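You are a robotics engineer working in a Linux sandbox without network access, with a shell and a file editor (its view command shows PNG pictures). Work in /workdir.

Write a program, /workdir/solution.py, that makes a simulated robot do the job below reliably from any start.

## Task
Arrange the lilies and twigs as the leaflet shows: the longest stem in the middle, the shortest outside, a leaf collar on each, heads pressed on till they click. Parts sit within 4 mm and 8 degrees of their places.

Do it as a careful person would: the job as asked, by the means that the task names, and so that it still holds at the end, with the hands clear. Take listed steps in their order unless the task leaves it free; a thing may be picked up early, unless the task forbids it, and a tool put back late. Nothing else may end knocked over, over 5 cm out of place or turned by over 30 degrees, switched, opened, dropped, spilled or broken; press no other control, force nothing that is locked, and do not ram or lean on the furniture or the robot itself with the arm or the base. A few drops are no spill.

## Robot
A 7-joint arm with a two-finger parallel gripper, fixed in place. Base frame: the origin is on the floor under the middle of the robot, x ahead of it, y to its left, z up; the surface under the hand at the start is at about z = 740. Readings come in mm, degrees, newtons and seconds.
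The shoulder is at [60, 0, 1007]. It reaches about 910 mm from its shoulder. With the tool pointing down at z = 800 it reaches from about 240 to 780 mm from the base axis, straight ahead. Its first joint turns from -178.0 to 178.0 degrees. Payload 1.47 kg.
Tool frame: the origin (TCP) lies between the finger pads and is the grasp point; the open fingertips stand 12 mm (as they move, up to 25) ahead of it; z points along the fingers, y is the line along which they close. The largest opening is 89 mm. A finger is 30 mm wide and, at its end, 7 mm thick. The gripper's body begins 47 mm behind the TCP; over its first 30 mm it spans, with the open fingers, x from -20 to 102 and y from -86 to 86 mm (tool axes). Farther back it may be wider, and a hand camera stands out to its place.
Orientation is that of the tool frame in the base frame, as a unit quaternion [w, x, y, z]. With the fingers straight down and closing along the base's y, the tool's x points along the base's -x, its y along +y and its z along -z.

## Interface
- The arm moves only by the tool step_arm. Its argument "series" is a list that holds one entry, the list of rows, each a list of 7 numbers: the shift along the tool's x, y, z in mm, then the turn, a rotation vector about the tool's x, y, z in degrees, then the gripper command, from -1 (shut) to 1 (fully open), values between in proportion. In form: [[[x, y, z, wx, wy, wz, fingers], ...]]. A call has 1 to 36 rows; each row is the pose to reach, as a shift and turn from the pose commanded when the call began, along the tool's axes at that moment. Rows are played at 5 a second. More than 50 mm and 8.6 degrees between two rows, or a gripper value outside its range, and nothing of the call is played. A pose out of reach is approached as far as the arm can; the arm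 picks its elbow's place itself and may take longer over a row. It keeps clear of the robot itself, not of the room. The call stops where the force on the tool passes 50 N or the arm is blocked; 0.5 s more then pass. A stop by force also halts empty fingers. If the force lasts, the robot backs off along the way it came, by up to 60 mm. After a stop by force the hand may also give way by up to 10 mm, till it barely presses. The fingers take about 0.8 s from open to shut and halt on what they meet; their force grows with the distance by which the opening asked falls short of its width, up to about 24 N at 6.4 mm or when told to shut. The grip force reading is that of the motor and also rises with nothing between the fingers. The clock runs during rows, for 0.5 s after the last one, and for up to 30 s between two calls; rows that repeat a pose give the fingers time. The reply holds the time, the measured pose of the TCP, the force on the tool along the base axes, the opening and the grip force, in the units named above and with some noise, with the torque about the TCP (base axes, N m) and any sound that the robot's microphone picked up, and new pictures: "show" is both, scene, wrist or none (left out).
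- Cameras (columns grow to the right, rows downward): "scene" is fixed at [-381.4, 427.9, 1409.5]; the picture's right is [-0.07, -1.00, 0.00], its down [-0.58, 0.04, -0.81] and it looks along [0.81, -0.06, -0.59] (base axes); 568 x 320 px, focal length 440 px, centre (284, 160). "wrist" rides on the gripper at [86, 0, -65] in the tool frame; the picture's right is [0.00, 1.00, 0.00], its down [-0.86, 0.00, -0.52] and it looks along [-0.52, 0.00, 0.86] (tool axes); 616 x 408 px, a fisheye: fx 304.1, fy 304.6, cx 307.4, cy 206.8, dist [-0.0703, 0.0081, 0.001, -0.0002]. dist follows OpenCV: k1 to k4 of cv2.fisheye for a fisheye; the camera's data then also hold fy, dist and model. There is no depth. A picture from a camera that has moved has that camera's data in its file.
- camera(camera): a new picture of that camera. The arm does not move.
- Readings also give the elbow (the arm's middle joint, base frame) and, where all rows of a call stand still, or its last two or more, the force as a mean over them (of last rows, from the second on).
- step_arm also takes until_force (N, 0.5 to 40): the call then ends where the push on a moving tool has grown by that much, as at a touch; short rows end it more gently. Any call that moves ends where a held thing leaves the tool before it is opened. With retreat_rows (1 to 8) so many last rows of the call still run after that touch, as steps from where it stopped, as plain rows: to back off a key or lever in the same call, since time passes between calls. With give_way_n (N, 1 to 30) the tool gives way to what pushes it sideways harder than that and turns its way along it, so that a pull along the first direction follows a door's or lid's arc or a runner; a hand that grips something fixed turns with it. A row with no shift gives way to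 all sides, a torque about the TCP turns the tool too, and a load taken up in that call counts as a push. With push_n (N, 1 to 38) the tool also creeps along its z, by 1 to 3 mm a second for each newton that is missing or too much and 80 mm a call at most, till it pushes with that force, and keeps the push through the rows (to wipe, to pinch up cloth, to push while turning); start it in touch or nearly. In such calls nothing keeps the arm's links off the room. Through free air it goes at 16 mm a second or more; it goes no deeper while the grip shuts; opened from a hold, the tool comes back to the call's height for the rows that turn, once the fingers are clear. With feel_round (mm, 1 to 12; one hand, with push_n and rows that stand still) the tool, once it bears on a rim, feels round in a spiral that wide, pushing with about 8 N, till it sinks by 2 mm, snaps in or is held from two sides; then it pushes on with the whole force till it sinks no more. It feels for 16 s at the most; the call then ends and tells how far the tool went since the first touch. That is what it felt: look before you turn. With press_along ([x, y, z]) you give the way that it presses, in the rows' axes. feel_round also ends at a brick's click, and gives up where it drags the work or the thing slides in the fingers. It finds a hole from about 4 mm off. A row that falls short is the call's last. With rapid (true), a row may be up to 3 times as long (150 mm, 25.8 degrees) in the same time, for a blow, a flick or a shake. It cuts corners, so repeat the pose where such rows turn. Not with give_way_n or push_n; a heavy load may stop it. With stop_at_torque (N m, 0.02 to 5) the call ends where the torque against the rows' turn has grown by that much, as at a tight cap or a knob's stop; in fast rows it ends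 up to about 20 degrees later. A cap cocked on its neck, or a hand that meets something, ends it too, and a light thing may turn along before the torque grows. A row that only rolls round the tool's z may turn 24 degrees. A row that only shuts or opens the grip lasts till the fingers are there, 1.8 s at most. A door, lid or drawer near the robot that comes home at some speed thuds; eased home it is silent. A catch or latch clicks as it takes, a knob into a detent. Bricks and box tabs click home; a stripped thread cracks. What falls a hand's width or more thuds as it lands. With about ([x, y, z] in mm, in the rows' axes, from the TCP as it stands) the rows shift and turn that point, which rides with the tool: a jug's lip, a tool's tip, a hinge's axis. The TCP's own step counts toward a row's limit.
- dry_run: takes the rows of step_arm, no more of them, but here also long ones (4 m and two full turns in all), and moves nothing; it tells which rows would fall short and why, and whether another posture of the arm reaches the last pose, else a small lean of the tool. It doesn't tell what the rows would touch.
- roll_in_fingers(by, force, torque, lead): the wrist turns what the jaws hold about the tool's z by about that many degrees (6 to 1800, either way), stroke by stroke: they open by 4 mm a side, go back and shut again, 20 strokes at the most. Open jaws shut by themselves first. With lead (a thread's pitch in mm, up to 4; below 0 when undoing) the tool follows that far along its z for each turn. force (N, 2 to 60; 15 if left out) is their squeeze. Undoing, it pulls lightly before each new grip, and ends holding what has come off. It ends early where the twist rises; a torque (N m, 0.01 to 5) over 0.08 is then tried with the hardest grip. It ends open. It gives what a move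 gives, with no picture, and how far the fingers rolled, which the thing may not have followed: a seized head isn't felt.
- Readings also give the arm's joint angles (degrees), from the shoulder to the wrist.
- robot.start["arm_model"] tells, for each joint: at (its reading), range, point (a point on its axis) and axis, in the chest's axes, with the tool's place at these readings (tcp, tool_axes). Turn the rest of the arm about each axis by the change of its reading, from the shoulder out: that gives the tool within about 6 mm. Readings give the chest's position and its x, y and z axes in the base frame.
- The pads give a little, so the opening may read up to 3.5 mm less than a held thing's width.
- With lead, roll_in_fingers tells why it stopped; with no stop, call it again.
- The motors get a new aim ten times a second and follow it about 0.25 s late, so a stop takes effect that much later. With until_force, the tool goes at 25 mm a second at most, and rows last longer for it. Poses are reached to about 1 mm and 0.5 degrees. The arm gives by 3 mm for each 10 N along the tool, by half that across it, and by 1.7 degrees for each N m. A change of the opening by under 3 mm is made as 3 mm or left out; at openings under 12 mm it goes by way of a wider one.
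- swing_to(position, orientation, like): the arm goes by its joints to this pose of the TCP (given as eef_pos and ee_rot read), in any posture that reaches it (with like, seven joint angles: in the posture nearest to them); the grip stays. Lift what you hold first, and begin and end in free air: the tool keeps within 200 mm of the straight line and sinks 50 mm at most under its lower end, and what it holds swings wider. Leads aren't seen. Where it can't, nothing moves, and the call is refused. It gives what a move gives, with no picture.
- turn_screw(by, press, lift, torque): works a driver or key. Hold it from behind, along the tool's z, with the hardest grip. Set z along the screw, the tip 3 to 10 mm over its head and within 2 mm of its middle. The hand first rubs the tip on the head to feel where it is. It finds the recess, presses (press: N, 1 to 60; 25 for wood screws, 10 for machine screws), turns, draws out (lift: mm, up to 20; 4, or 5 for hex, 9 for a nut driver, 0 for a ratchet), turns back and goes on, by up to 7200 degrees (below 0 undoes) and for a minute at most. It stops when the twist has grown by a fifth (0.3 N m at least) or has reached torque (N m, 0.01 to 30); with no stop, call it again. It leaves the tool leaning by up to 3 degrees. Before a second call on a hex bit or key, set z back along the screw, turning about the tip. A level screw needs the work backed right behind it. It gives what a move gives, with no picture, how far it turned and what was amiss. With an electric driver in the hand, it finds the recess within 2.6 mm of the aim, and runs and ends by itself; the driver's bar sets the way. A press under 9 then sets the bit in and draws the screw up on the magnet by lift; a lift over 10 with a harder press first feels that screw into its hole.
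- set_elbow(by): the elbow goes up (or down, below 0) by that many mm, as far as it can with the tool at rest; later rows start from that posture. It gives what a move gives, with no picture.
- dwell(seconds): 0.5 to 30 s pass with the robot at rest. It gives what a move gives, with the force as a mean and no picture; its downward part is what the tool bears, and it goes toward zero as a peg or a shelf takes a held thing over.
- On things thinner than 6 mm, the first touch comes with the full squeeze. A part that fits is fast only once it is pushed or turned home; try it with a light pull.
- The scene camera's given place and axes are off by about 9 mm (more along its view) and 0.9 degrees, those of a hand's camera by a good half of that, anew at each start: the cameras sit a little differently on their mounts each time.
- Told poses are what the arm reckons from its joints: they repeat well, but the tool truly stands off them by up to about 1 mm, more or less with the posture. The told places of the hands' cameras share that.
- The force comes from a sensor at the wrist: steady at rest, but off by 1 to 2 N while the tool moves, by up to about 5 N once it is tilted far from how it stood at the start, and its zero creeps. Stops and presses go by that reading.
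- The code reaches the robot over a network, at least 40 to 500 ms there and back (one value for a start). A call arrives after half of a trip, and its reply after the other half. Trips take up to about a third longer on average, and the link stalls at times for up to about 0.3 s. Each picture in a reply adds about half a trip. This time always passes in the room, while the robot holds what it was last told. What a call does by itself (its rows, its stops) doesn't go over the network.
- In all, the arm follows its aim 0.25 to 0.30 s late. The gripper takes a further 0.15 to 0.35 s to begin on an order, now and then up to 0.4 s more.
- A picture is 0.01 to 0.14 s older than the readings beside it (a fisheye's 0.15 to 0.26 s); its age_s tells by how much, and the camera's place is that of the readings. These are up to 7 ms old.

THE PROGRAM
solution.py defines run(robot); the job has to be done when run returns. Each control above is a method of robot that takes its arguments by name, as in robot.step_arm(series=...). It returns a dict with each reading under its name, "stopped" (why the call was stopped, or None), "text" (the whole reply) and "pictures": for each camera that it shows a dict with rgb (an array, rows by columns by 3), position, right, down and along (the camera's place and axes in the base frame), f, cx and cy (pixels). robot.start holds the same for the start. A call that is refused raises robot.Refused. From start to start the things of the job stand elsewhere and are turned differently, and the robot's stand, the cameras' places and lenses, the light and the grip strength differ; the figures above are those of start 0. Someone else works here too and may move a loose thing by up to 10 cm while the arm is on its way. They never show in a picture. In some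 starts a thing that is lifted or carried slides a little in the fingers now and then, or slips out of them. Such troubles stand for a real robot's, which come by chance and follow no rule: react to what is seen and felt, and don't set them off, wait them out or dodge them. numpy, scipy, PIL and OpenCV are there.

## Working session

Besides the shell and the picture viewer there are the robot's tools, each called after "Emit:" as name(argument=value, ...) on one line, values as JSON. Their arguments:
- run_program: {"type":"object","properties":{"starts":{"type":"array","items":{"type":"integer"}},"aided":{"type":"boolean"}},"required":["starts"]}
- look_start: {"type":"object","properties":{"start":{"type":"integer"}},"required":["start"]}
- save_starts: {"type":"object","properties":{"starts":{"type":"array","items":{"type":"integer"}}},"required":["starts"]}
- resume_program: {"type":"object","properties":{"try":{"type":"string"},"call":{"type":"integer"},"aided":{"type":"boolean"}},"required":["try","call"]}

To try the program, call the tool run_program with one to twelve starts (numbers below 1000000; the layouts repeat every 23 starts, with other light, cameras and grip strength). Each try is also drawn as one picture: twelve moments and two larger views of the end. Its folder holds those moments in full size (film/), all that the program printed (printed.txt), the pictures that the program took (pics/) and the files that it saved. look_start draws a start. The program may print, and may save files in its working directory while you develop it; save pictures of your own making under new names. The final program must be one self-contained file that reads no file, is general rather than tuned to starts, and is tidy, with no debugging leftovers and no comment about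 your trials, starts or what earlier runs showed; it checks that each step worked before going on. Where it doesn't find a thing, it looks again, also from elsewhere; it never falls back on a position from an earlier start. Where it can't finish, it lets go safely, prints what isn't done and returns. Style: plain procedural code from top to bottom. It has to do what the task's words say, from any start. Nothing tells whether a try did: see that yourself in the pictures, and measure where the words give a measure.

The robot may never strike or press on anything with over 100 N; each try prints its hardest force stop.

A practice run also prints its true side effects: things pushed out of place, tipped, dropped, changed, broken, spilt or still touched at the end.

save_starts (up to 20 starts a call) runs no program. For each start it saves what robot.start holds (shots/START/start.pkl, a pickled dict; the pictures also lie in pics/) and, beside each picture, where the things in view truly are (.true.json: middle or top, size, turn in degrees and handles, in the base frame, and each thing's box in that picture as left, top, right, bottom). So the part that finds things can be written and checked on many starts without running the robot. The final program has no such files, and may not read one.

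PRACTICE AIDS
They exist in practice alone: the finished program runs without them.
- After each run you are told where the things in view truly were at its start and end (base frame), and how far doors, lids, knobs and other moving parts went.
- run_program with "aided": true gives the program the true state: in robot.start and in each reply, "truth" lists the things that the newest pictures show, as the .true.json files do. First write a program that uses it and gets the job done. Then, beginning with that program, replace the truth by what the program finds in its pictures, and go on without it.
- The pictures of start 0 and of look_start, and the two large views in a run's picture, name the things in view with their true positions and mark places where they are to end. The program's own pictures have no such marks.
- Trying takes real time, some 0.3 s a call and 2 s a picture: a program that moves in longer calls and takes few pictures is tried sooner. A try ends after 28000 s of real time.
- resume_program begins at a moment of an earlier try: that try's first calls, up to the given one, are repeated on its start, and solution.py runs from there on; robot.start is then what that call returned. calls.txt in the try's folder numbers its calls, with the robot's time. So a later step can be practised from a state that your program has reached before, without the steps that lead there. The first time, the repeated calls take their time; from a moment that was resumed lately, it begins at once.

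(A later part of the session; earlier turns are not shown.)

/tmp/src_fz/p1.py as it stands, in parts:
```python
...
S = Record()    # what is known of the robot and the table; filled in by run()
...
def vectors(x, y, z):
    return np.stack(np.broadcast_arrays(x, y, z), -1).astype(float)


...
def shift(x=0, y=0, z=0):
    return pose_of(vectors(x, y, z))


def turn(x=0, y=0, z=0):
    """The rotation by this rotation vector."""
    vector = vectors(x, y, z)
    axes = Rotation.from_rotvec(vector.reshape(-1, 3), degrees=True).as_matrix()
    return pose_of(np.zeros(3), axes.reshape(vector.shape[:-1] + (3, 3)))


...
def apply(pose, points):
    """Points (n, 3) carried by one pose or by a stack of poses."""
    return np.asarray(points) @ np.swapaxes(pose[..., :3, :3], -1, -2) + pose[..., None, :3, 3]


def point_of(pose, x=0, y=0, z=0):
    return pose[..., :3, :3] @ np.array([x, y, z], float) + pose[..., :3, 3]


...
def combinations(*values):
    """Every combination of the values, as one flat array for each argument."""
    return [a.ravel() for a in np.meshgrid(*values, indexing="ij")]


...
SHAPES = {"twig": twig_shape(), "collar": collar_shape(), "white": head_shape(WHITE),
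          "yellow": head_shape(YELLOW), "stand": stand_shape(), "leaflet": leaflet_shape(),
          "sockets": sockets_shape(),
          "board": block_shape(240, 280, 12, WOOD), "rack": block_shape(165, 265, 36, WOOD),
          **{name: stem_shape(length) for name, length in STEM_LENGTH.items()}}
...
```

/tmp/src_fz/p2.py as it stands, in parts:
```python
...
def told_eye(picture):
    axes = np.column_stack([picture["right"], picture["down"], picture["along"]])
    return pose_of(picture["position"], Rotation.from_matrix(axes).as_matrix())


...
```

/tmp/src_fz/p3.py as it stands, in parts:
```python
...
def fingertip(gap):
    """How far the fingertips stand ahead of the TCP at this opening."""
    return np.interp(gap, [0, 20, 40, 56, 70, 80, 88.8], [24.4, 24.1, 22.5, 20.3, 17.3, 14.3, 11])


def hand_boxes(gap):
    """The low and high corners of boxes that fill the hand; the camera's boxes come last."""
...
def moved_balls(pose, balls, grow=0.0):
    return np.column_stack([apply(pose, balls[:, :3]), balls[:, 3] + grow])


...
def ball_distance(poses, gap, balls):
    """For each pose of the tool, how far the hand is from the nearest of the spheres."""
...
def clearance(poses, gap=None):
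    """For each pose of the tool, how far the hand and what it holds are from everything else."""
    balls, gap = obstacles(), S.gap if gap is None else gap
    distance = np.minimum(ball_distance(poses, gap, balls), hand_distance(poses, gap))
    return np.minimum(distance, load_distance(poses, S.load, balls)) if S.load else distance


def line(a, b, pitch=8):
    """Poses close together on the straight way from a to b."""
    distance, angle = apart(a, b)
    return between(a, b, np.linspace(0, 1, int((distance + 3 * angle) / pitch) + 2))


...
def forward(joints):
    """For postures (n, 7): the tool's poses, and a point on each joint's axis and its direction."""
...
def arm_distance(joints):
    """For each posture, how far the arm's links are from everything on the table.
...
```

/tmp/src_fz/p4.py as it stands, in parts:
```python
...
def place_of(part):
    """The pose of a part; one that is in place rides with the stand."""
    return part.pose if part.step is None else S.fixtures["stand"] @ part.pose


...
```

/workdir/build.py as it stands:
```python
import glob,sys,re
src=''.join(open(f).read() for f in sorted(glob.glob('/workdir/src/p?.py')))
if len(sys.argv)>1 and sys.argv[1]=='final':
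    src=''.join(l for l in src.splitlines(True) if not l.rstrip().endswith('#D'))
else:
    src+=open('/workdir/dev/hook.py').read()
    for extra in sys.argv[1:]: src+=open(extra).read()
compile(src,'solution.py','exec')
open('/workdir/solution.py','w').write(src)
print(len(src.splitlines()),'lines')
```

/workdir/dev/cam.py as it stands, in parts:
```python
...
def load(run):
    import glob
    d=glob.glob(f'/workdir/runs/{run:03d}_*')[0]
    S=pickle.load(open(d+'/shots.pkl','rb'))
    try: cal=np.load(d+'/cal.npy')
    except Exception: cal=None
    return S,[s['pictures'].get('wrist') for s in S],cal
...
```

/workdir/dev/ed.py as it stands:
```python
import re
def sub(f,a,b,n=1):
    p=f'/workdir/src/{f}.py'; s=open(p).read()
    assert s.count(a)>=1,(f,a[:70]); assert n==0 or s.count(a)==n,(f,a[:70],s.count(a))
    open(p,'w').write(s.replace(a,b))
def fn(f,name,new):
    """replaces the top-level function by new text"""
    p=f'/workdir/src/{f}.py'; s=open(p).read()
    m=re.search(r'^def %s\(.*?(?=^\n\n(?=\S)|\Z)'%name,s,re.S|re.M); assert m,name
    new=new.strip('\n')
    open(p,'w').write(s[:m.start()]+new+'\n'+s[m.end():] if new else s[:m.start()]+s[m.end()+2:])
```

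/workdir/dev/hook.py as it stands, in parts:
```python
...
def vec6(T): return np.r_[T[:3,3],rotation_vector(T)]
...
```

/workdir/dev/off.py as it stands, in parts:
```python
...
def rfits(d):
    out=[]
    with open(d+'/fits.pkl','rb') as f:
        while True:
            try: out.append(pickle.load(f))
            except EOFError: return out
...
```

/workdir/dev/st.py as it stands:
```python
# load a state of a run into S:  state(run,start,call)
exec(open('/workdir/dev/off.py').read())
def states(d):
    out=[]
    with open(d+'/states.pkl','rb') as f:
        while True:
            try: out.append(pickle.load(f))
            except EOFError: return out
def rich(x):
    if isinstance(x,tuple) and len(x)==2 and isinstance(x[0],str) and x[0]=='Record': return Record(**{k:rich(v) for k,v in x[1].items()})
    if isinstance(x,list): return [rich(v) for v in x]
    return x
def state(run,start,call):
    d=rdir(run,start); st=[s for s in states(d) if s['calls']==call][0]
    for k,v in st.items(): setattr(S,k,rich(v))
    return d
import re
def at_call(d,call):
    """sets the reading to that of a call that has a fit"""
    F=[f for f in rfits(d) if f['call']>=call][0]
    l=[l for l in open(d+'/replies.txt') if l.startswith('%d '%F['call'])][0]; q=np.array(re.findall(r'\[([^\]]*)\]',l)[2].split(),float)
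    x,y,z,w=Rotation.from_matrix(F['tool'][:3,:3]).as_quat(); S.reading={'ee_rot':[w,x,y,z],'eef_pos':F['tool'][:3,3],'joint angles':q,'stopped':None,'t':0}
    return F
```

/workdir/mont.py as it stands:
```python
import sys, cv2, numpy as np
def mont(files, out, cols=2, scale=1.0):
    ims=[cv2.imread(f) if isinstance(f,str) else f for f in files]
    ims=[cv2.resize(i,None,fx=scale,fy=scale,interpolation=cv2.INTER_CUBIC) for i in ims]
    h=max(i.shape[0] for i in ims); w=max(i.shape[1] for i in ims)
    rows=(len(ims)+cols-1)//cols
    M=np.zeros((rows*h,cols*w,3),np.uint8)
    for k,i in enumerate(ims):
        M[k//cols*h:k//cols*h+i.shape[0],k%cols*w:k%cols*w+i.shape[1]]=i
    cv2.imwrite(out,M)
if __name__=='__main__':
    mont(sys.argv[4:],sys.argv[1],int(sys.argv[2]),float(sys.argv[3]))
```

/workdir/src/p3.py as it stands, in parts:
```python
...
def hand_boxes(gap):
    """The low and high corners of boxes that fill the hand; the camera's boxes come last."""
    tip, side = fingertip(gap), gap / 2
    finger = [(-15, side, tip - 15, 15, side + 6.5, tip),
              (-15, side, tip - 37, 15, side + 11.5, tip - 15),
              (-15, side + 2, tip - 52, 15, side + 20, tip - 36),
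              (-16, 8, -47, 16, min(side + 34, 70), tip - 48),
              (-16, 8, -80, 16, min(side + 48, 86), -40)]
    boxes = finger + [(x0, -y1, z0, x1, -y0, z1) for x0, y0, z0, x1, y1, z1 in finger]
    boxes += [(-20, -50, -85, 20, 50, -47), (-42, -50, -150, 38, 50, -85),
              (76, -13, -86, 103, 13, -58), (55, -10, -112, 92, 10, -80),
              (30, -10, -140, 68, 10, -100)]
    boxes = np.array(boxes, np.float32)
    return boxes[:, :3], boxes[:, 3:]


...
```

```bash
cd /workdir && python build.py && cat dev/off.py && cat > dev/t24.py <<'E'
exec(open('/workdir/dev/st.py').read())
H=pickle.load(open('/workdir/runs/030_start0/hand.pkl','rb'))
def proj(p,P):
    e=told_eye(p); l=apply(inv(e),P); return np.stack([p['f']*l[:,0]/l[:,2]+p['cx'],p['f']*l[:,1]/l[:,2]+p['cy']],1)
ims=[]
Z=4
for T,q,g,p in H:
    c=proj(p,apply(T,[[0,0,-90]]))[0].astype(int)
    x0,y0=max(0,c[0]-80),max(0,c[1]-85)
    im=cv2.resize(p['rgb'][y0:y0+160,x0:x0+160],None,fx=Z,fy=Z,interpolation=cv2.INTER_CUBIC)
    im=np.clip((im/255.)**0.6*255,0,255).astype(np.uint8).copy()
    pad=np.zeros((160*Z,160*Z,3),np.uint8); pad[:im.shape[0],:im.shape[1]]=im; im=pad
    if len(sys.argv)>1:
      for lo,hi in zip(*hand_boxes(g)):
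        C=vectors(*combinations(*np.array([lo,hi]).T)); P=((proj(p,apply(T,C))-[x0,y0]+0.5)*Z).astype(int)
        for i in range(8):
            for b in (1,2,4):
                if not i&b: cv2.line(im,tuple(P[i]),tuple(P[i|b]),(255,0,0),1)
    ims.append(im); print(T[:3,0],c,q)
ims.append(ims[0]*0)
cv2.imwrite('/workdir/v/hand.png',np.vstack([np.hstack(ims[:3]),np.hstack(ims[3:6])])[...,::-1])
E
python dev/t24.py
```

```text
2544 lines
import sys,time,importlib; sys.path[:0]=['/workdir/dev','/workdir']
import glob,pickle
from cam import survey,load
from mont import mont
for f in sorted(glob.glob('/workdir/src/p?.py')): exec(compile(open(f).read(),f,'exec'))
np.set_printoptions(precision=2, suppress=True, linewidth=170)
import os; DEBUG=os.environ.get("D")
def log(*a):
    if DEBUG: print(*a)
def log_grasps(*a): pass
S.load=None; S.floor=740
def rpose(r):
    w,x,y,z=r['ee_rot']; return pose_of(r['eef_pos'],Rotation.from_quat([x,y,z,w]).as_matrix())
def setup(shots,cal=True):
    shots=[r for r in shots if 'wrist' in r['pictures']]
    pics=[r['pictures']['wrist'] for r in shots]
    S.camera=inv(rpose(shots[0]))@told_eye(pics[0]); S.cast=colour_cast(pics)
    S.mount=calibrate(pics) if cal is True else shift(*cal[:3])@turn(*cal[3:])
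    return [hand_view(p,r['finger_gap']) for p,r in zip(pics,shots)]
def vec6(T): return np.r_[T[:3,3],rotation_vector(T)]
def draw(view,items,centre=None,size=60,out=300):
    c=centre if centre is not None else point_of(items[0][1],z=SHAPES[items[0][0]].middle)
    E=inv(eye_of(view)); l=apply(E,[c]); u,v=[float(a[0]) for a in to_pixels(view.lens,l)]; h=size*304/norm(l); k=out/(2*h)
    M=np.array([[k,0,-(u-h)*k],[0,k,-(v-h)*k]])
    im=cv2.warpAffine(np.ascontiguousarray(view.lens['rgb'][...,::-1]),M,(out,out),flags=cv2.INTER_CUBIC)
    im=np.clip(im*1.25,0,255).astype(np.uint8)
    for kind,pose in items:
        a,b,col,_=outline(shape_at(kind,pose) if pose[2,3]>700 else SHAPES[kind],inv(E@pose)[:3,3]); p=apply(E@pose,(a+b)[:len(a)//2]/2)
        for x,y in zip(*to_pixels(view.lens,p)): cv2.circle(im,(int(round((x-u+h)*k*16)),int(round((y-v+h)*k*16))),16,(0,0,255),-1,cv2.LINE_AA,4)
    return im
def maps_im(view):
    m=view.maps/255.; col=np.array([[120,60,20],[0,200,0],[0,55,130],[255,255,255],[0,230,255],[0,0,0],[30,70,110],[255,0,255],[0,0,0],[0,0,0]])
    im=np.clip(np.einsum('kij,kc->ijc',m,col),0,255).astype(np.uint8); im[np.isnan(view.known)]=(0,0,90); return im
import json
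def rdir(run,start=None):
    return sorted(glob.glob(f'/workdir/runs/{run:03d}_start{"*" if start is None else start}'))[0]
def rpic(d,n):
    n=rnums(d)[n]
    p=json.load(open(f'{d}/pics/{n:03d}_wrist.json')); p['rgb']=cv2.imread(f'{d}/pics/{n:03d}_wrist.png')[...,::-1].copy(); return p
def rnums(d): return sorted(int(os.path.basename(f).split('_')[0]) for f in glob.glob(d+'/pics/*_wrist.json'))
def rfits(d):
    out=[]
    with open(d+'/fits.pkl','rb') as f:
        while True:
            try: out.append(pickle.load(f))
            except EOFError: return out
def rviews(d,F,tool=False):
    S.cast,S.mount,S.camera=F['cast'],F['mount'],F['camera']
    V=[hand_view(rpic(d,n),g) for n,g in F['views']]
    return [Record(**{**vars(v),'told':S.camera}) for v in V] if tool else V
[-1.  0.  0.] [273  57] [  65.8  -11.4    5.5  110.5    1.1   80.8 -109. ]
[-0.71  0.7  -0.  ] [273  57] [ 61.2 -11.5   9.6 110.5   1.9  80.9 -64.9]
[-0.01  1.   -0.  ] [273  57] [ 56.5 -11.6  13.7 110.4   2.8  81.  -20.8]
[ 0.7   0.71 -0.  ] [273  57] [ 56.  -11.7  14.1 110.5   3.   80.9  24.1]
[ 1.  0. -0.] [273  57] [ 51.  -12.1  18.6 110.7   4.   80.8  68.5]
[ 0.71 -0.71 -0.  ] [273  57] [ 45.7 -12.6  23.1 110.7   5.   80.8 112.6]
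[ 0. -1. -0.] [273  57] [ 40.2 -13.2  27.9 110.6   6.2  81.  156.4]
```

View /workdir/v/hand.png

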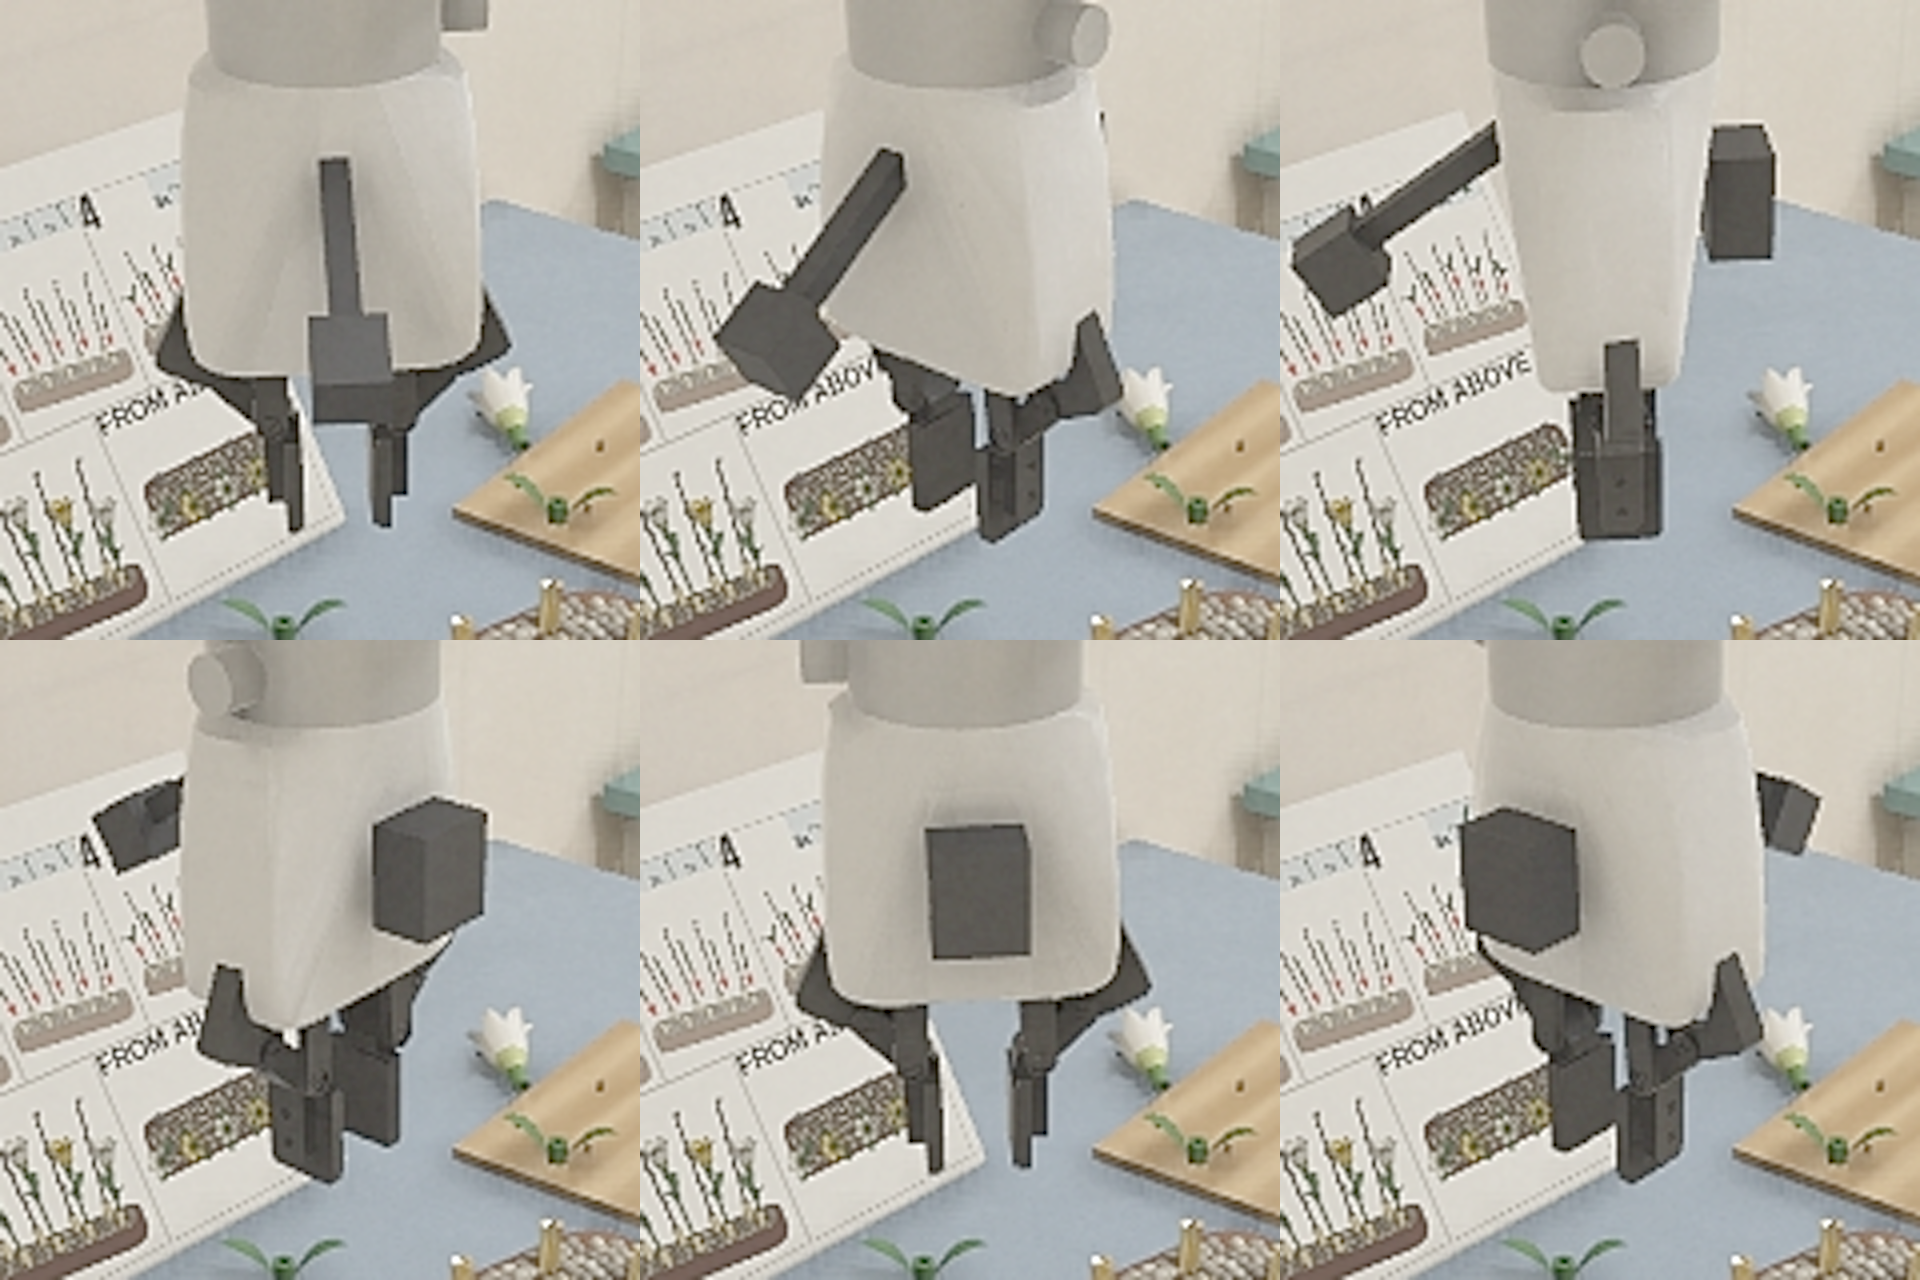

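```bash
cd /workdir && cat > dev/t25.py <<'E'
exec(open('/workdir/dev/st.py').read())
H=pickle.load(open('/workdir/runs/030_start0/hand.pkl','rb'))
def proj(p,P,err):
    e=told_eye(p)@shift(*err[:3])@turn(*err[3:]); l=apply(inv(e),P); return np.stack([p['f']*l[:,0]/l[:,2]+p['cx'],p['f']*l[:,1]/l[:,2]+p['cy']],1)
# pixel picks in the montage (4x), crop origin (193,0)
def px(k,x,y): return k,(x-640*(k%3))/4-0.5+193,(y-640*(k//3))/4-0.5
tip=fingertip(25)
known=[(px(2,1579,537),(15,-19,tip)),(px(2,1660,537),(-15,-19,tip)),(px(0,303,531),(15,12.5,tip)),(px(0,374,526),(15,-12.5,tip)),(px(4,943,1171),(-15,-12.5,tip)),(px(4,1015,1166),(-15,12.5,tip))]
for s in (1,-1):
  def f(e):
    return np.r_[np.concatenate([proj(H[k][3],apply(H[k][0],[np.multiply(P,[1,s,1])]),e)[0]-[u,v] for (k,u,v),P in known]),e/[9,9,9,.9,.9,.9]*0.5]
  r=least_squares(f,np.zeros(6)); print(s,r.x,r.fun[:12])
  if s==1 or r.cost<best.cost: best=r
err=best.x
def tri(*obs):
    r=least_squares(lambda P:np.concatenate([proj(H[k][3],apply(H[k][0],[P]),err)[0]-[u,v] for k,u,v in obs]),[0,0,-80.]); print(r.x,r.fun)
print('box corners')
tri(px(3,425,941),px(4,932,957),px(2,1773,258))
tri(px(3,486,912),px(4,1030,953),px(5,1535,951))
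tri(px(3,425,848),px(4,927,850),px(2,1774,150))
tri(px(3,373,922),px(2,1708,260))
tri(px(3,373,823),px(2,1713,158))
print('stub end'); tri(px(1,1090,38),px(2,1612,56),px(3,208,684))
E
python dev/t25.py; python dev/t24.py 1 >/dev/null
```

```text
1 [-1.4  -0.21  8.5  -0.17 -0.17 -0.01] [-0.09 -0.1   0.   -1.01  0.52 -0.17 -0.35  0.4   0.51  0.14 -0.61  0.74]
-1 [   4.98   75.07 -175.21    4.61   -0.34   -0.75] [  1.77  -6.69  -3.33  -7.08  15.87   2.53 -14.94   4.07  15.86   2.77 -15.21   4.3 ]
box corners
[-53.36 -15.93 -81.63] [-0.08  0.53  0.21 -0.5   0.14 -0.02]
[-54.34  15.04 -81.64] [ 0.01  0.3   0.18  0.07  0.02 -0.36]
[ -52.94  -16.5  -116.24] [-0.11 -2.08  0.29  0.04  0.68  2.13]
[-31.21 -15.48 -81.87] [-0.04  0.25 -0.05 -0.25]
[ -32.22  -16.59 -116.74] [ 0.04 -0.29  0.05  0.29]
stub end
[   2.4   -51.02 -161.63] [ 0.46  0.6  -0.32  0.09  0.46 -0.7 ]
```

View /workdir/v/hand.png

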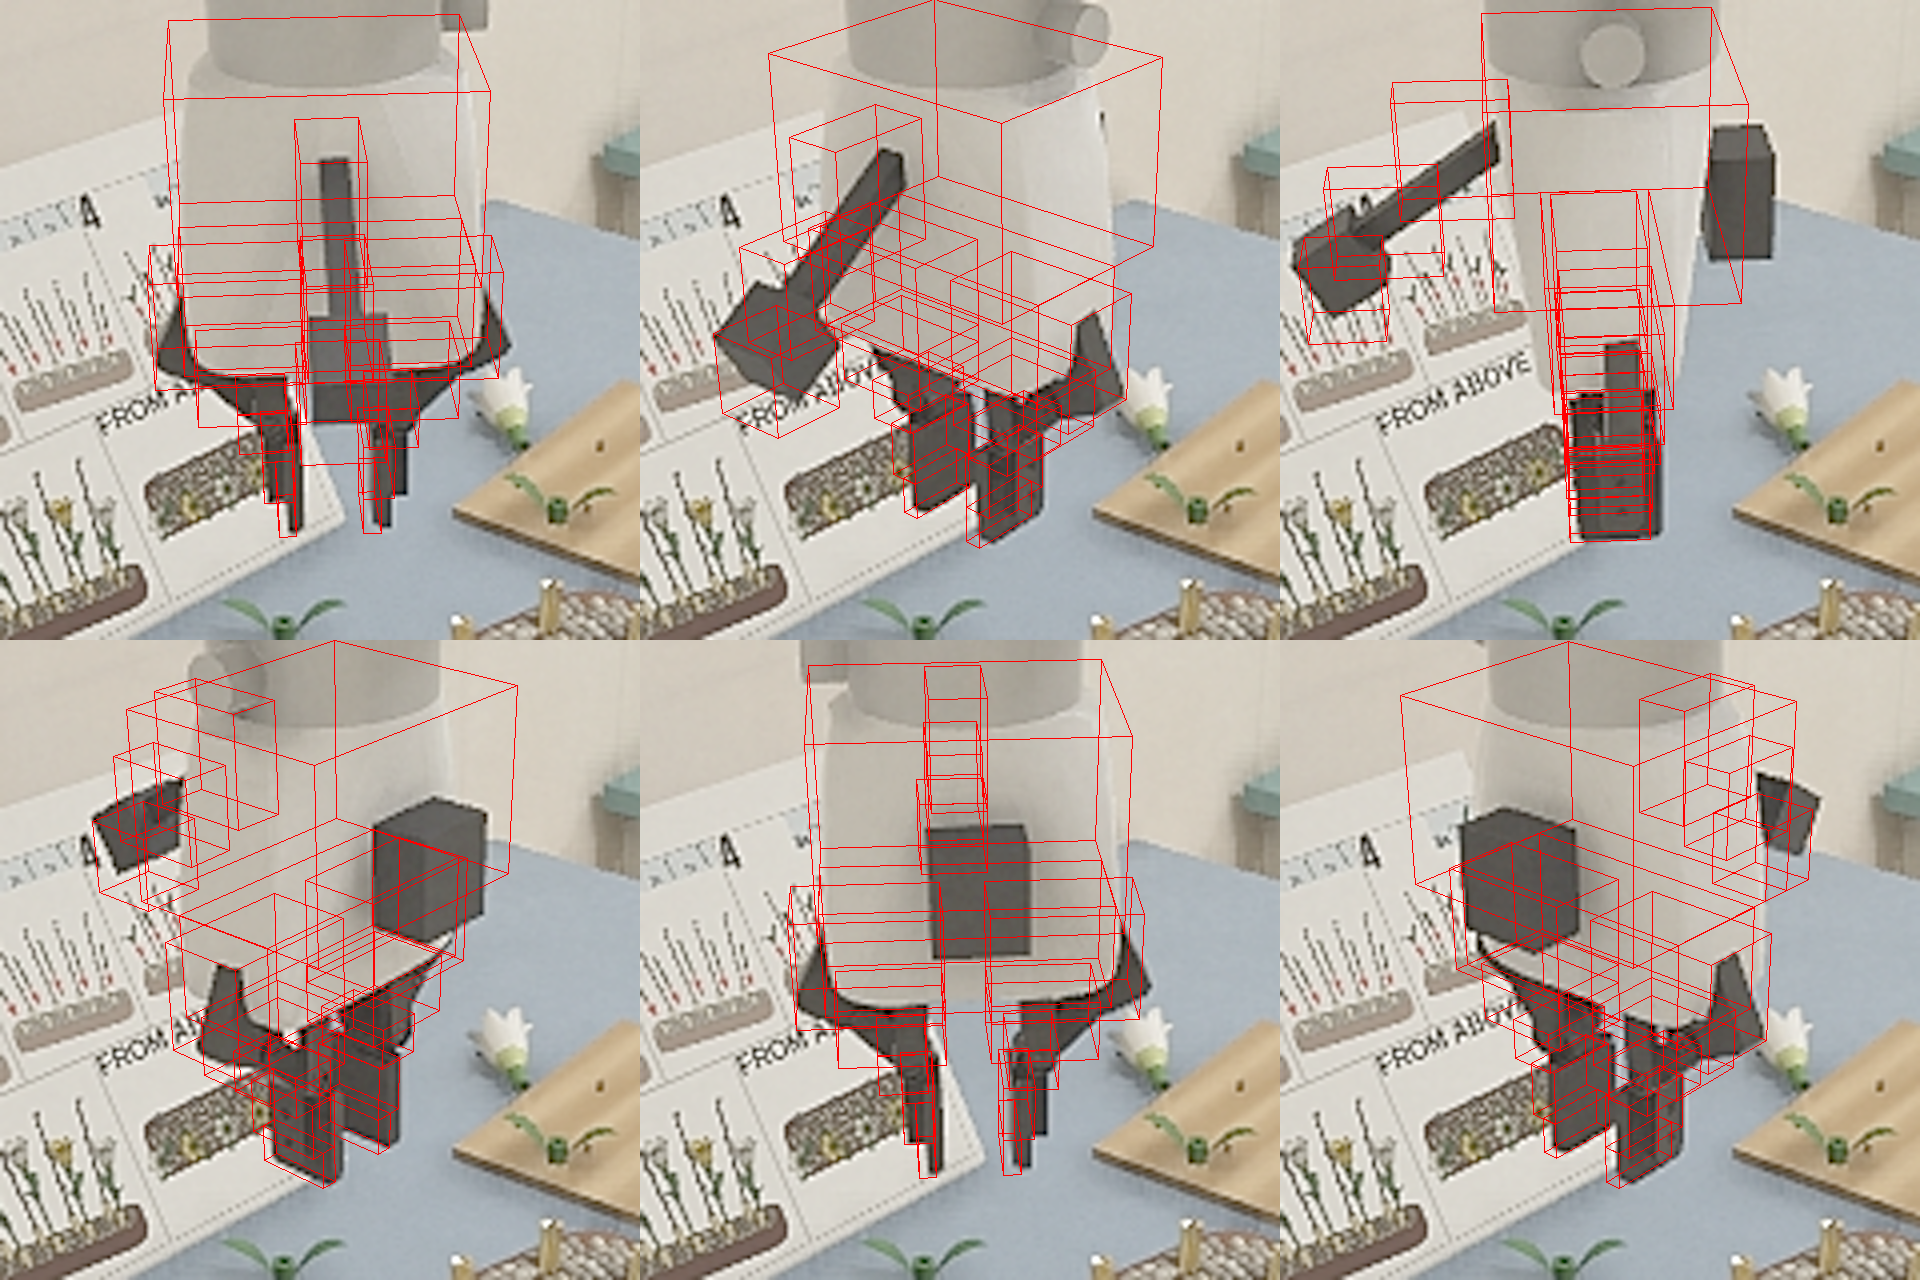

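```bash
cd /workdir && cp -r src src_v7 && python - <<'E'
exec(open('/workdir/dev/ed.py').read())
sub('p3','''    boxes += [(-20, -50, -85, 20, 50, -47), (-42, -50, -150, 38, 50, -85),
              (76, -13, -86, 103, 13, -58), (55, -10, -112, 92, 10, -80),
              (30, -10, -140, 68, 10, -100)]''','''    boxes += [(-21, -50, -75, 21, 50, -47), (-26, -51, -172, 26, 49, -70),
              (-38, -30, -150, 38, 30, -95), (-55, -17, -118, -20, 17, -80),
              (76, -13, -88, 103, 13, -58), (55, -10, -112, 98, 10, -80),
              (26, -8, -128, 68, 8, -98)]''')
E
sed -i 's/e=told_eye(p); l=/e=told_eye(p)@shift(-1.4,-0.21,8.5)@turn(-0.17,-0.17,0); l=/' dev/t24.py; python dev/t24.py 1 >/dev/null
```

```text
(no output)
```

View /workdir/v/hand.png

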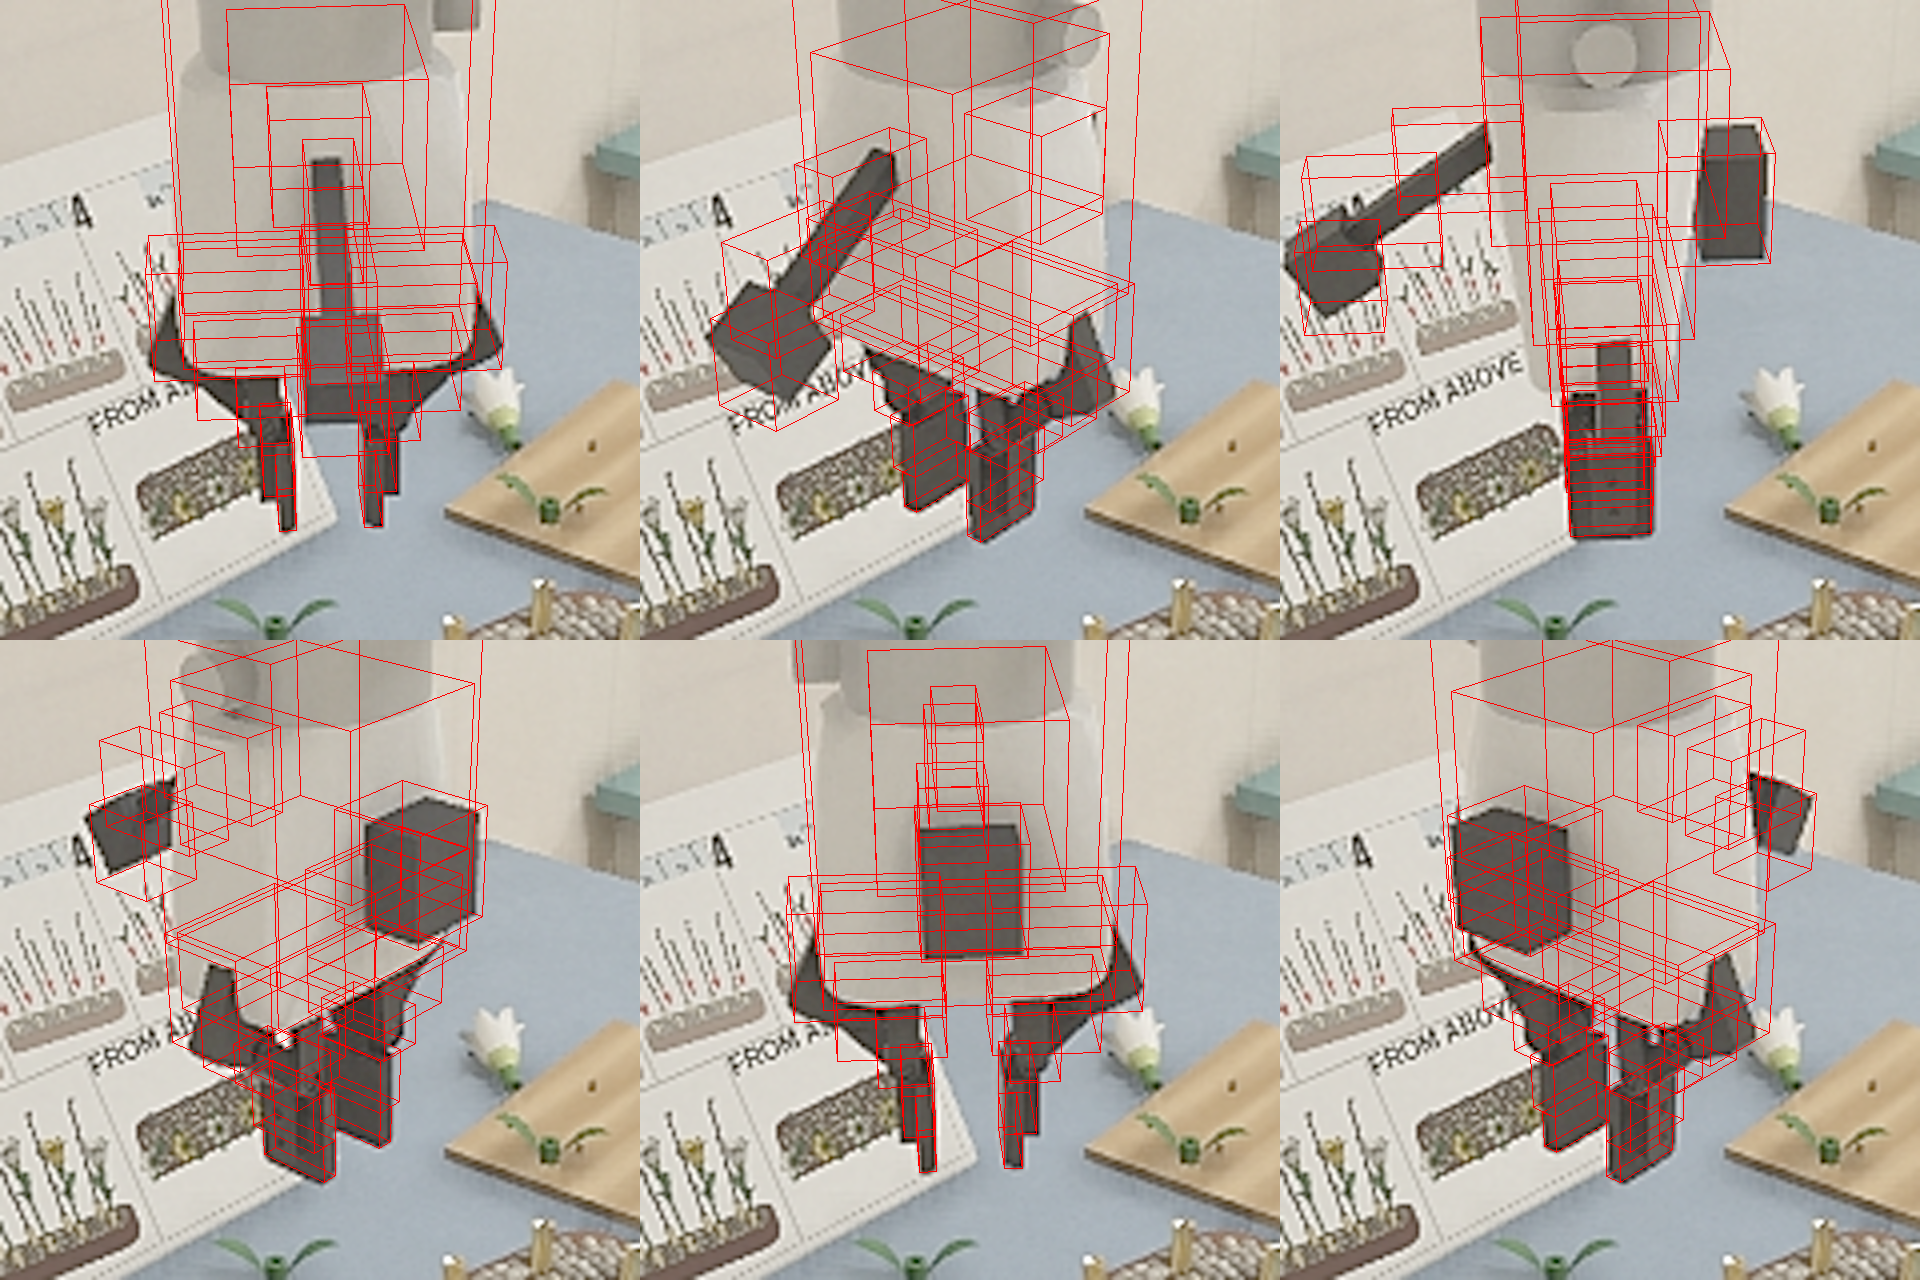

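```bash
cd /workdir && ./sm 29 54; grep -nE "^(69[5-9]|70[0-9]|710|35[5-9]) " runs/029_start54/replies.txt | cut -c1-260
```

```text
world call 28 t 82.4 mount [1.
s10 #254  g14.0 e [281 None ['heard: thud']]
s13 #337  f f f f f f f g84.0 !the arm did not get where it was sent 
s13 #358  e U
s14 #381  N67.0 N66.9
s14 #398  N5.9 N5.7
s15 #442  !the white head cannot be taken as it lies 
s15 #448  GONE-white f !the white head has been moved 
s15 #453  g56.0 e e e e e
s18 #559  g56.0 U
s19 #616  !a twig is not in its place 
s3 #631  f f f f ANEW !the twig cannot be taken as it lies 
s2 #639  !no twig can be taken as it lies 
s2 #640  f f f f f f f f f f f U GONE-twig f f f f f f !the twig has been moved 
s2 #657  f f f f f f f f f f f f f f !no twig can be taken as it lies 
s2 #667  f f f f f f f f f f f f f f f f f f f f f f f f f f f f !the twig is not where it was 
s2 #682  f f f f f f g6.0 [702 stopped in row 5: the force on the tool passed its limit at 74 N (the readings are fro] !the arm did not get where it was sent 
s2 #702  [705 stopped in row 6: the force on the tool passed its limit at 81 N (the readings are fro] !the arm did not get where it was sent 
s2 #705  [708 stopped in row 11: the force on the tool passed its limit at 80 N (the readings are fr] !the arm did not get where it was sent 
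s2 #708  e
s2 #724  GONE-twig f f f f !the twig has been moved 
s2 #729  U g6.0 e e e e e e e
s2 #774  !there is no free way to the next place 
s2 #774  g6.4 FIX e !a twig is not in its place 
s2 #825  f f f f f f GONE-twig f f f f g5.6 [847 stopped in row 15: the held thing left the tool; the commanded pose is now the measure] !the twig slipped out of the fingers 
356:355 1013.6 [541.2, 86.1, 812.7] [-0.5, 1.0, -0.1] 84.0 28.3 [-39.  22.  54. 129. -55.  39. -89.] None []
357:356 1019.1 [541.3, 85.6, 962.9] [-0.2, 0.3, -0.2] 84.0 27.1 [ -54.   -8.   68.  125.   -9.   48. -125.] None []
358:357 1023.8 [328.2, 381.1, 1136.3] [-0.5, 0.8, 0.0] 84.0 28.0 [-28. -29.  66.  98.  20.  85.  -5.] None []
359:358 1028.4 [43.0, 378.1, 1259.6] [-0.3, 0.8, 0.1] 84.0 27.6 [ 12. -23.  55.  76.  19. 114. 118.] None []
360:359 1029.9 [42.4, 378.2, 1265.3] [-0.3, 0.7, -0.2] 84.0 27.7 [ 11. -22.  56.  74.  19. 115. 119.] None []
696:695 2126.4 [356.4, 101.3, 802.6] [-0.7, 0.6, 1.0] 17.6 0.2 [ 46.  -6. -26. 152. -10.  42. -18.] None []
697:696 2129.7 [351.1, 97.8, 767.5] [-0.8, 0.3, 1.0] 17.6 0.1 [ 46.   0. -26. 154.  -8.  34. -19.] None []
698:697 2131.7 [351.1, 97.8, 767.5] [-0.8, 0.4, 0.9] 6.0 26.6 [ 46.   0. -26. 154.  -8.  34. -19.] None []
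699:698 2134.9 [351.7, 97.3, 822.2] [-0.7, 0.8, 0.6] 6.0 26.3 [ 45. -10. -24. 152. -12.  47. -16.] None []
700:699 2139.1 [351.3, 97.0, 1041.8] [-0.8, 0.7, 0.7] 6.0 27.0 [ 45. -28. -18. 128. -12.  88. -16.] None []
701:700 2142.9 [386.2, 238.8, 1023.0] [-0.7, 0.6, 0.6] 6.0 27.2 [ 42.  24. -24.  84.  26. 121. -91.] None []
702:701 2146.7 [456.8, 233.3, 1049.2] [-0.5, 0.4, 0.6] 6.0 27.3 [  12.   53.   -6.   53.   56.  146. -137.] None []
703:702 2148.4 [465.3, 233.5, 980.6] [-2.5, 0.4, 4.8] 6.0 27.1 [  15.   52.   -8.   59.   47.  136. -156.] stopped in row 5: the force on the tool passed its limit at 74 N (the readings are from after the stop); the commanded pose is now the measured one []
704:703 2153.4 [504.6, 218.6, 990.9] [-0.5, 0.5, 0.4] 6.0 27.0 [   0.   78.   44.   20.   22.  143. -124.] None []
705:704 2155.7 [456.4, 233.8, 1050.2] [-0.4, 0.3, 0.1] 6.0 26.9 [ -11.   58.   44.   58.   31.  132. -121.] None []
706:705 2157.5 [463.6, 236.5, 982.5] [-0.5, 0.7, 0.9] 6.0 26.7 [ -12.   60.   44.   62.   22.  124. -134.] stopped in row 6: the force on the tool passed its limit at 81 N (the readings are from after the stop); the commanded pose is now the measured one []
707:706 2160.7 [504.3, 220.4, 991.4] [-0.5, 0.0, 0.9] 6.0 27.1 [  -0.   79.   48.   20.   20.  142. -123.] None []
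708:707 2164.0 [457.5, 233.6, 1200.3] [-0.6, 0.6, 0.1] 6.0 26.9 [ -8.  69.  81.  32.  25. 137. -83.] None []
709:708 2166.8 [462.9, 234.4, 981.9] [-0.8, 1.4, 0.4] 6.0 27.1 [ -24.   76.   74.   64.    3.  119. -118.] stopped in row 11: the force on the tool passed its limit at 80 N (the readings are from after the stop); the commanded pose is now the measured one []
710:709 2169.4 [504.2, 219.4, 991.4] [-0.5, 0.2, 0.2] 6.0 27.2 [  -7.   81.   72.   29.    2.  137. -117.] None []
711:710 2173.7 [409.0, 177.9, 1141.5] [-0.3, 0.5, 0.1] 6.0 26.9 [ -40.   61.   84.   76.   18.  123. -108.] None []
```

```bash
cd /workdir && cat dev/hook.py; ls runs/029_start54 runs/029_start54/film
```

```text
# dev hook
import pickle as _pk, time as _tm
np.set_printoptions(precision=1, suppress=True, linewidth=200)
S.calls = -1; S.pics = -1; S.t0 = _tm.time()
def vec6(T): return np.r_[T[:3,3],rotation_vector(T)]
def log(*a):
    with open('log.txt','a') as f: print(*a,file=f)
def log_reply(r):
    S.calls += 1; S.pics += 'wrist' in (r.get('pictures') or {})
    h=[l for l in r['text'].splitlines() if l.startswith('heard')]
    with open('replies.txt','a') as f: print(S.calls,r['t'],r['eef_pos'],r['force'],r['finger_gap'],r.get('grasp_force'),np.round(r['joint angles']),r.get('stopped'),h,file=f)
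    if r.get('stopped') and 'force on the tool changed' not in r['stopped'] or h: log('  call',S.calls,r.get('stopped'),h)
    if r.get('truth'): S.truth=r['truth']
def log_view(v):
    v.number=S.pics; v.gap=S.gap
def _true(kind,pose):
    T=getattr(S,'truth',None)
    if not T or kind not in NAMES: return ''
    c={'twig':106.5,'collar':15.3,'white':31.5,'yellow':31.5}.get(kind) or STEM_LENGTH[kind]/2
    p=point_of(pose,z=c); T=[t for t in T if kind in t['name']]
    if not T: return ''
    t=min(T,key=lambda t:norm(p-t['centre']))
    return 'ERR %s tilt %.0f/%s yaw %.0f/%s'%(p-t['centre'],np.degrees(np.arccos(min(1,pose[2,2]))),t['tilt'],bearing(pose[:3,0]),t['yaw'])
def log_fit(tag,kind,before,after,score,views):
    world=tool_pose()@after if tag=='load' else after
    d=inv(before)@after
    if tag=='load': d=inv(S.load.grasp.pivot)@d@S.load.grasp.pivot
    log('  fit',tag,kind,'#%d p%d'%(S.calls,S.pics),'d',vec6(d),'score',' '.join('%.2f'%x for x in np.ravel(score)),_true(kind,world))
    with open('fits.pkl','ab') as f: _pk.dump(dict(tag=tag,kind=kind,call=S.calls,before=before,after=after,score=score,views=[(v.number,v.gap) for v in views],tool=tool_pose(),
        cast=S.cast,mount=S.mount,camera=S.camera,pivot=S.load.grasp.pivot if S.load else None,in_hand=S.load.in_hand if S.load else None,truth=getattr(S,'truth',None),
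        parts=[(p.kind,place_of(p),p.step) for p in S.parts],fixtures=dict(S.fixtures)),f)
def log_world():
    log('world call',S.calls,'t',S.reading['t'],'mount',np.round(vec6(S.mount),2).tolist(),'table',S.table,{k:missing(k) for k in NAMES if missing(k)},'stand',vec6(S.fixtures['stand']))
    _pk.dump((S.fixtures,[vars(p) for p in S.parts],S.outline,S.cast,S.mount,S.camera),open('world.pkl','wb'))
def log_grasps(*a): pass

def _plain(x):
    if isinstance(x,Record): return ('Record',{k:_plain(v) for k,v in vars(x).items()})
    if isinstance(x,list): return [_plain(v) for v in x]
    return x
def _rich(x):
    if isinstance(x,tuple) and len(x)==2 and isinstance(x[0],str) and x[0]=='Record': return Record(**{k:_rich(v) for k,v in x[1].items()})
    if isinstance(x,list): return [_rich(v) for v in x]
    return x
def log_step(step):
    log('=== step', step, STEPS[step:step+1], 'call', S.calls, 't %.0f real %.0f'%(S.reading['t'],_tm.time()-S.t0))
    st={k:_plain(v) for k,v in vars(S).items() if k not in ('robot','reading','truth','t0')}
    st['reading']={k:v for k,v in S.reading.items() if k in ('ee_rot','eef_pos','joint angles','finger_gap','t','stopped','force')}
    with open('states.pkl','ab') as f: _pk.dump(st,f)
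DEFAULTS={'offsets':dict(FIRST_OFFSETS)}
runs/029_start54:
calls.txt
film
film.png
fits.pkl
log.txt
pics
printed.txt
replies.txt
solution.py
states.pkl
world.pkl

runs/029_start54/film:
00_0s.png
01_55s.png
02_146s.png
03_238s.png
04_370s.png
05_572s.png
06_931s.png
07_1157s.png
08_1425s.png
09_1757s.png
10_2196s.png
11_2580s.png
```

```bash
cd /workdir && cat > /tmp/a.py <<'E'
exec(open('/workdir/dev/st.py').read())
d=state(29,54,702)
print({k:vec6(v) for k,v in S.fixtures.items()})
print(S.outline)
print(S.load.kind,vec6(S.load.in_hand),S.load.grasp.style)
for q in ([12,53,-6,53,56,146,-137],[15,52,-8,59,47,136,-156],[-12,60,44,62,22,124,-134],[-24,76,74,64,3,119,-118]):
    q=np.array([q],float); T,P,A=forward(q); print(T[0,:3].round(2).tolist(),'\n pts',P[0].round().tolist(),'arm',arm_distance(q),'cl',clearance(T))
    print(' rod',apply(T[0]@S.load.in_hand,[[0,0,0],[0,0,209]]))
E
python /tmp/a.py; sed -n '700,712p' runs/029_start54/calls.txt | cut -c1-250
```

```text
{'board': array([707.04,  38.49, 740.  ,   0.  ,   0.  , 134.56]), 'rack': array([271.85, 461.51, 740.  ,   0.  ,   0.  , 139.89]), 'stand': array([ 437.86,  298.19,  740.  ,   -0.  ,   -0.  , -141.43]), 'leaflet': array([575.  , 465.24, 740.  ,   0.  ,   0.  , -48.41])}
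[[1290.  130.]
 [1290.  150.]
 [ 370. 1070.]
 [ 340. 1070.]
 [ 290. 1030.]
 [-130.  610.]
 [-130.  580.]
 [ 790. -340.]
 [ 820. -340.]]
twig [-46.83  -0.    32.93 135.95   4.57 114.07] (np.float64(49.0), 6, np.int64(80), np.int64(0), 2)
[[-0.14, 0.31, -0.94, 459.84], [-0.06, 0.94, 0.32, 231.09], [0.99, 0.1, -0.11, 1045.19]] 
 pts [[60.0, -0.0, 1007.0], [60.0, -0.0, 1007.0], [289.0, 49.0, 1183.0], [321.0, 50.0, 1142.0], [668.0, 99.0, 1123.0], [668.0, 99.0, 1123.0], [601.0, 183.0, 1062.0]] arm [119.54] cl [44.41]
 rod [[ 435.41  244.51  995.19]
 [ 440.86  220.49 1202.73]]
[[-0.31, 0.27, -0.91, 463.81], [-0.16, 0.93, 0.33, 237.51], [0.94, 0.24, -0.24, 980.4]] 
 pts [[60.0, -0.0, 1007.0], [60.0, -0.0, 1007.0], [283.0, 60.0, 1187.0], [316.0, 61.0, 1146.0], [659.0, 116.0, 1098.0], [659.0, 116.0, 1098.0], [600.0, 188.0, 1017.0]] arm [98.91] cl [4.13]
 rod [[ 448.16  255.73  928.44]
 [ 418.07  211.45 1130.46]]
[[-0.26, 0.29, -0.92, 462.2], [-0.13, 0.93, 0.33, 238.03], [0.96, 0.21, -0.2, 980.86]] 
 pts [[60.0, -0.0, 1007.0], [60.0, -0.0, 1007.0], [308.0, -53.0, 1153.0], [334.0, -21.0, 1121.0], [660.0, 98.0, 1070.0], [660.0, 98.0, 1070.0], [600.0, 188.0, 1011.0]] arm [96.84] cl [1.44]
 rod [[ 443.85  255.14  929.41]
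 [ 424.55  215.75 1133.76]]
[[-0.25, 0.32, -0.91, 467.43], [-0.14, 0.92, 0.36, 231.97], [0.96, 0.22, -0.18, 978.75]] 
 pts [[60.0, -0.0, 1007.0], [60.0, -0.0, 1007.0], [320.0, -116.0, 1078.0], [343.0, -71.0, 1064.0], [662.0, 75.0, 1044.0], [662.0, 75.0, 1044.0], [604.0, 177.0, 1006.0]] arm [106.48] cl [8.45]
 rod [[ 449.09  250.58  927.81]
 [ 430.77  208.36 1131.68]]
700 2142.9 s step_arm
701 2146.7 s step_arm
702 2148.4 s step_arm
703 2153.4 s step_arm
704 2155.7 s step_arm
705 2157.5 s step_arm
706 2160.7 s step_arm
707 2164.0 s step_arm
708 2166.8 s step_arm
709 2169.4 s step_arm
710 2173.7 s step_arm
711 2179.0 s step_arm
712 2184.2 s step_arm
```

```bash
cd /workdir && cat > /tmp/a.py <<'E'
exec(open('/workdir/dev/st.py').read())
d=state(29,54,702)
F=[f for f in rfits(d) if f['call']>708][0]
print(F['call'])
for p in S.parts:
    if p.kind=='twig':
        P=place_of(p); c=point_of(P,z=106.5); T=min([t for t in F['truth'] if 'twig' in t['name']],key=lambda t:norm(c-t['centre']))
        print(p.step,c,T['centre'],T['tilt'],'top',point_of(P,z=209))
for t in F['truth']:
    if 'twig' in t['name'] or 'stand' in t['name']: print({k:v for k,v in t.items() if k not in('box',)})
q=np.array([[15,52,-8,59,47,136,-156]],float); T=forward(q)[0][0]
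for p in S.parts:
    b=moved_balls(place_of(p),SHAPES[p.kind].balls); dd=ball_distance(T[None],6,b)[0]
    if dd<30: print(p.kind,p.step,dd, apply(inv(T),b[[b[:,2].argmax()],:3]))
E
python /tmp/a.py
```

```text
716
0 [557.69 334.96 881.82] [566.0, 316.0, 882.0] 13 top [581.85 332.51 981.4 ]
1 [498.68 288.14 882.8 ] [506.0, 271.0, 883.0] 10 top [515.49 279.62 983.55]
None [394.95 321.8  810.15] [506.0, 271.0, 883.0] 10 top [472.4  386.78 827.05]
{'name': 'wooden flower stand', 'centre': [446.0, 281.0, 773.0], 'size': [330.0, 105.0, 67.0], 'yaw': -143.0, 'tilt': 0, 'foot_top_z': [740.0, 807.0]}
{'name': 'brown willow twig', 'centre': [257.0, 444.0, 960.0], 'size': [18.0, 18.0, 213.0], 'yaw': -142.0, 'tilt': 0, 'foot_top_z': [854.0, 1067.0]}
{'name': 'brown willow twig', 'centre': [506.0, 271.0, 883.0], 'size': [18.0, 18.0, 213.0], 'yaw': -42.0, 'tilt': 10, 'foot_top_z': [776.0, 990.0]}
{'name': 'brown willow twig', 'centre': [452.0, 177.0, 770.0], 'size': [18.0, 18.0, 213.0], 'yaw': -156.0, 'tilt': 75, 'foot_top_z': [730.0, 809.0]}
{'name': 'brown willow twig', 'centre': [566.0, 316.0, 882.0], 'size': [18.0, 18.0, 213.0], 'yaw': -21.0, 'tilt': 13, 'foot_top_z': [776.0, 988.0]}
twig 1 5.626535129547119 [[-19.95  53.92 -33.78]]
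```

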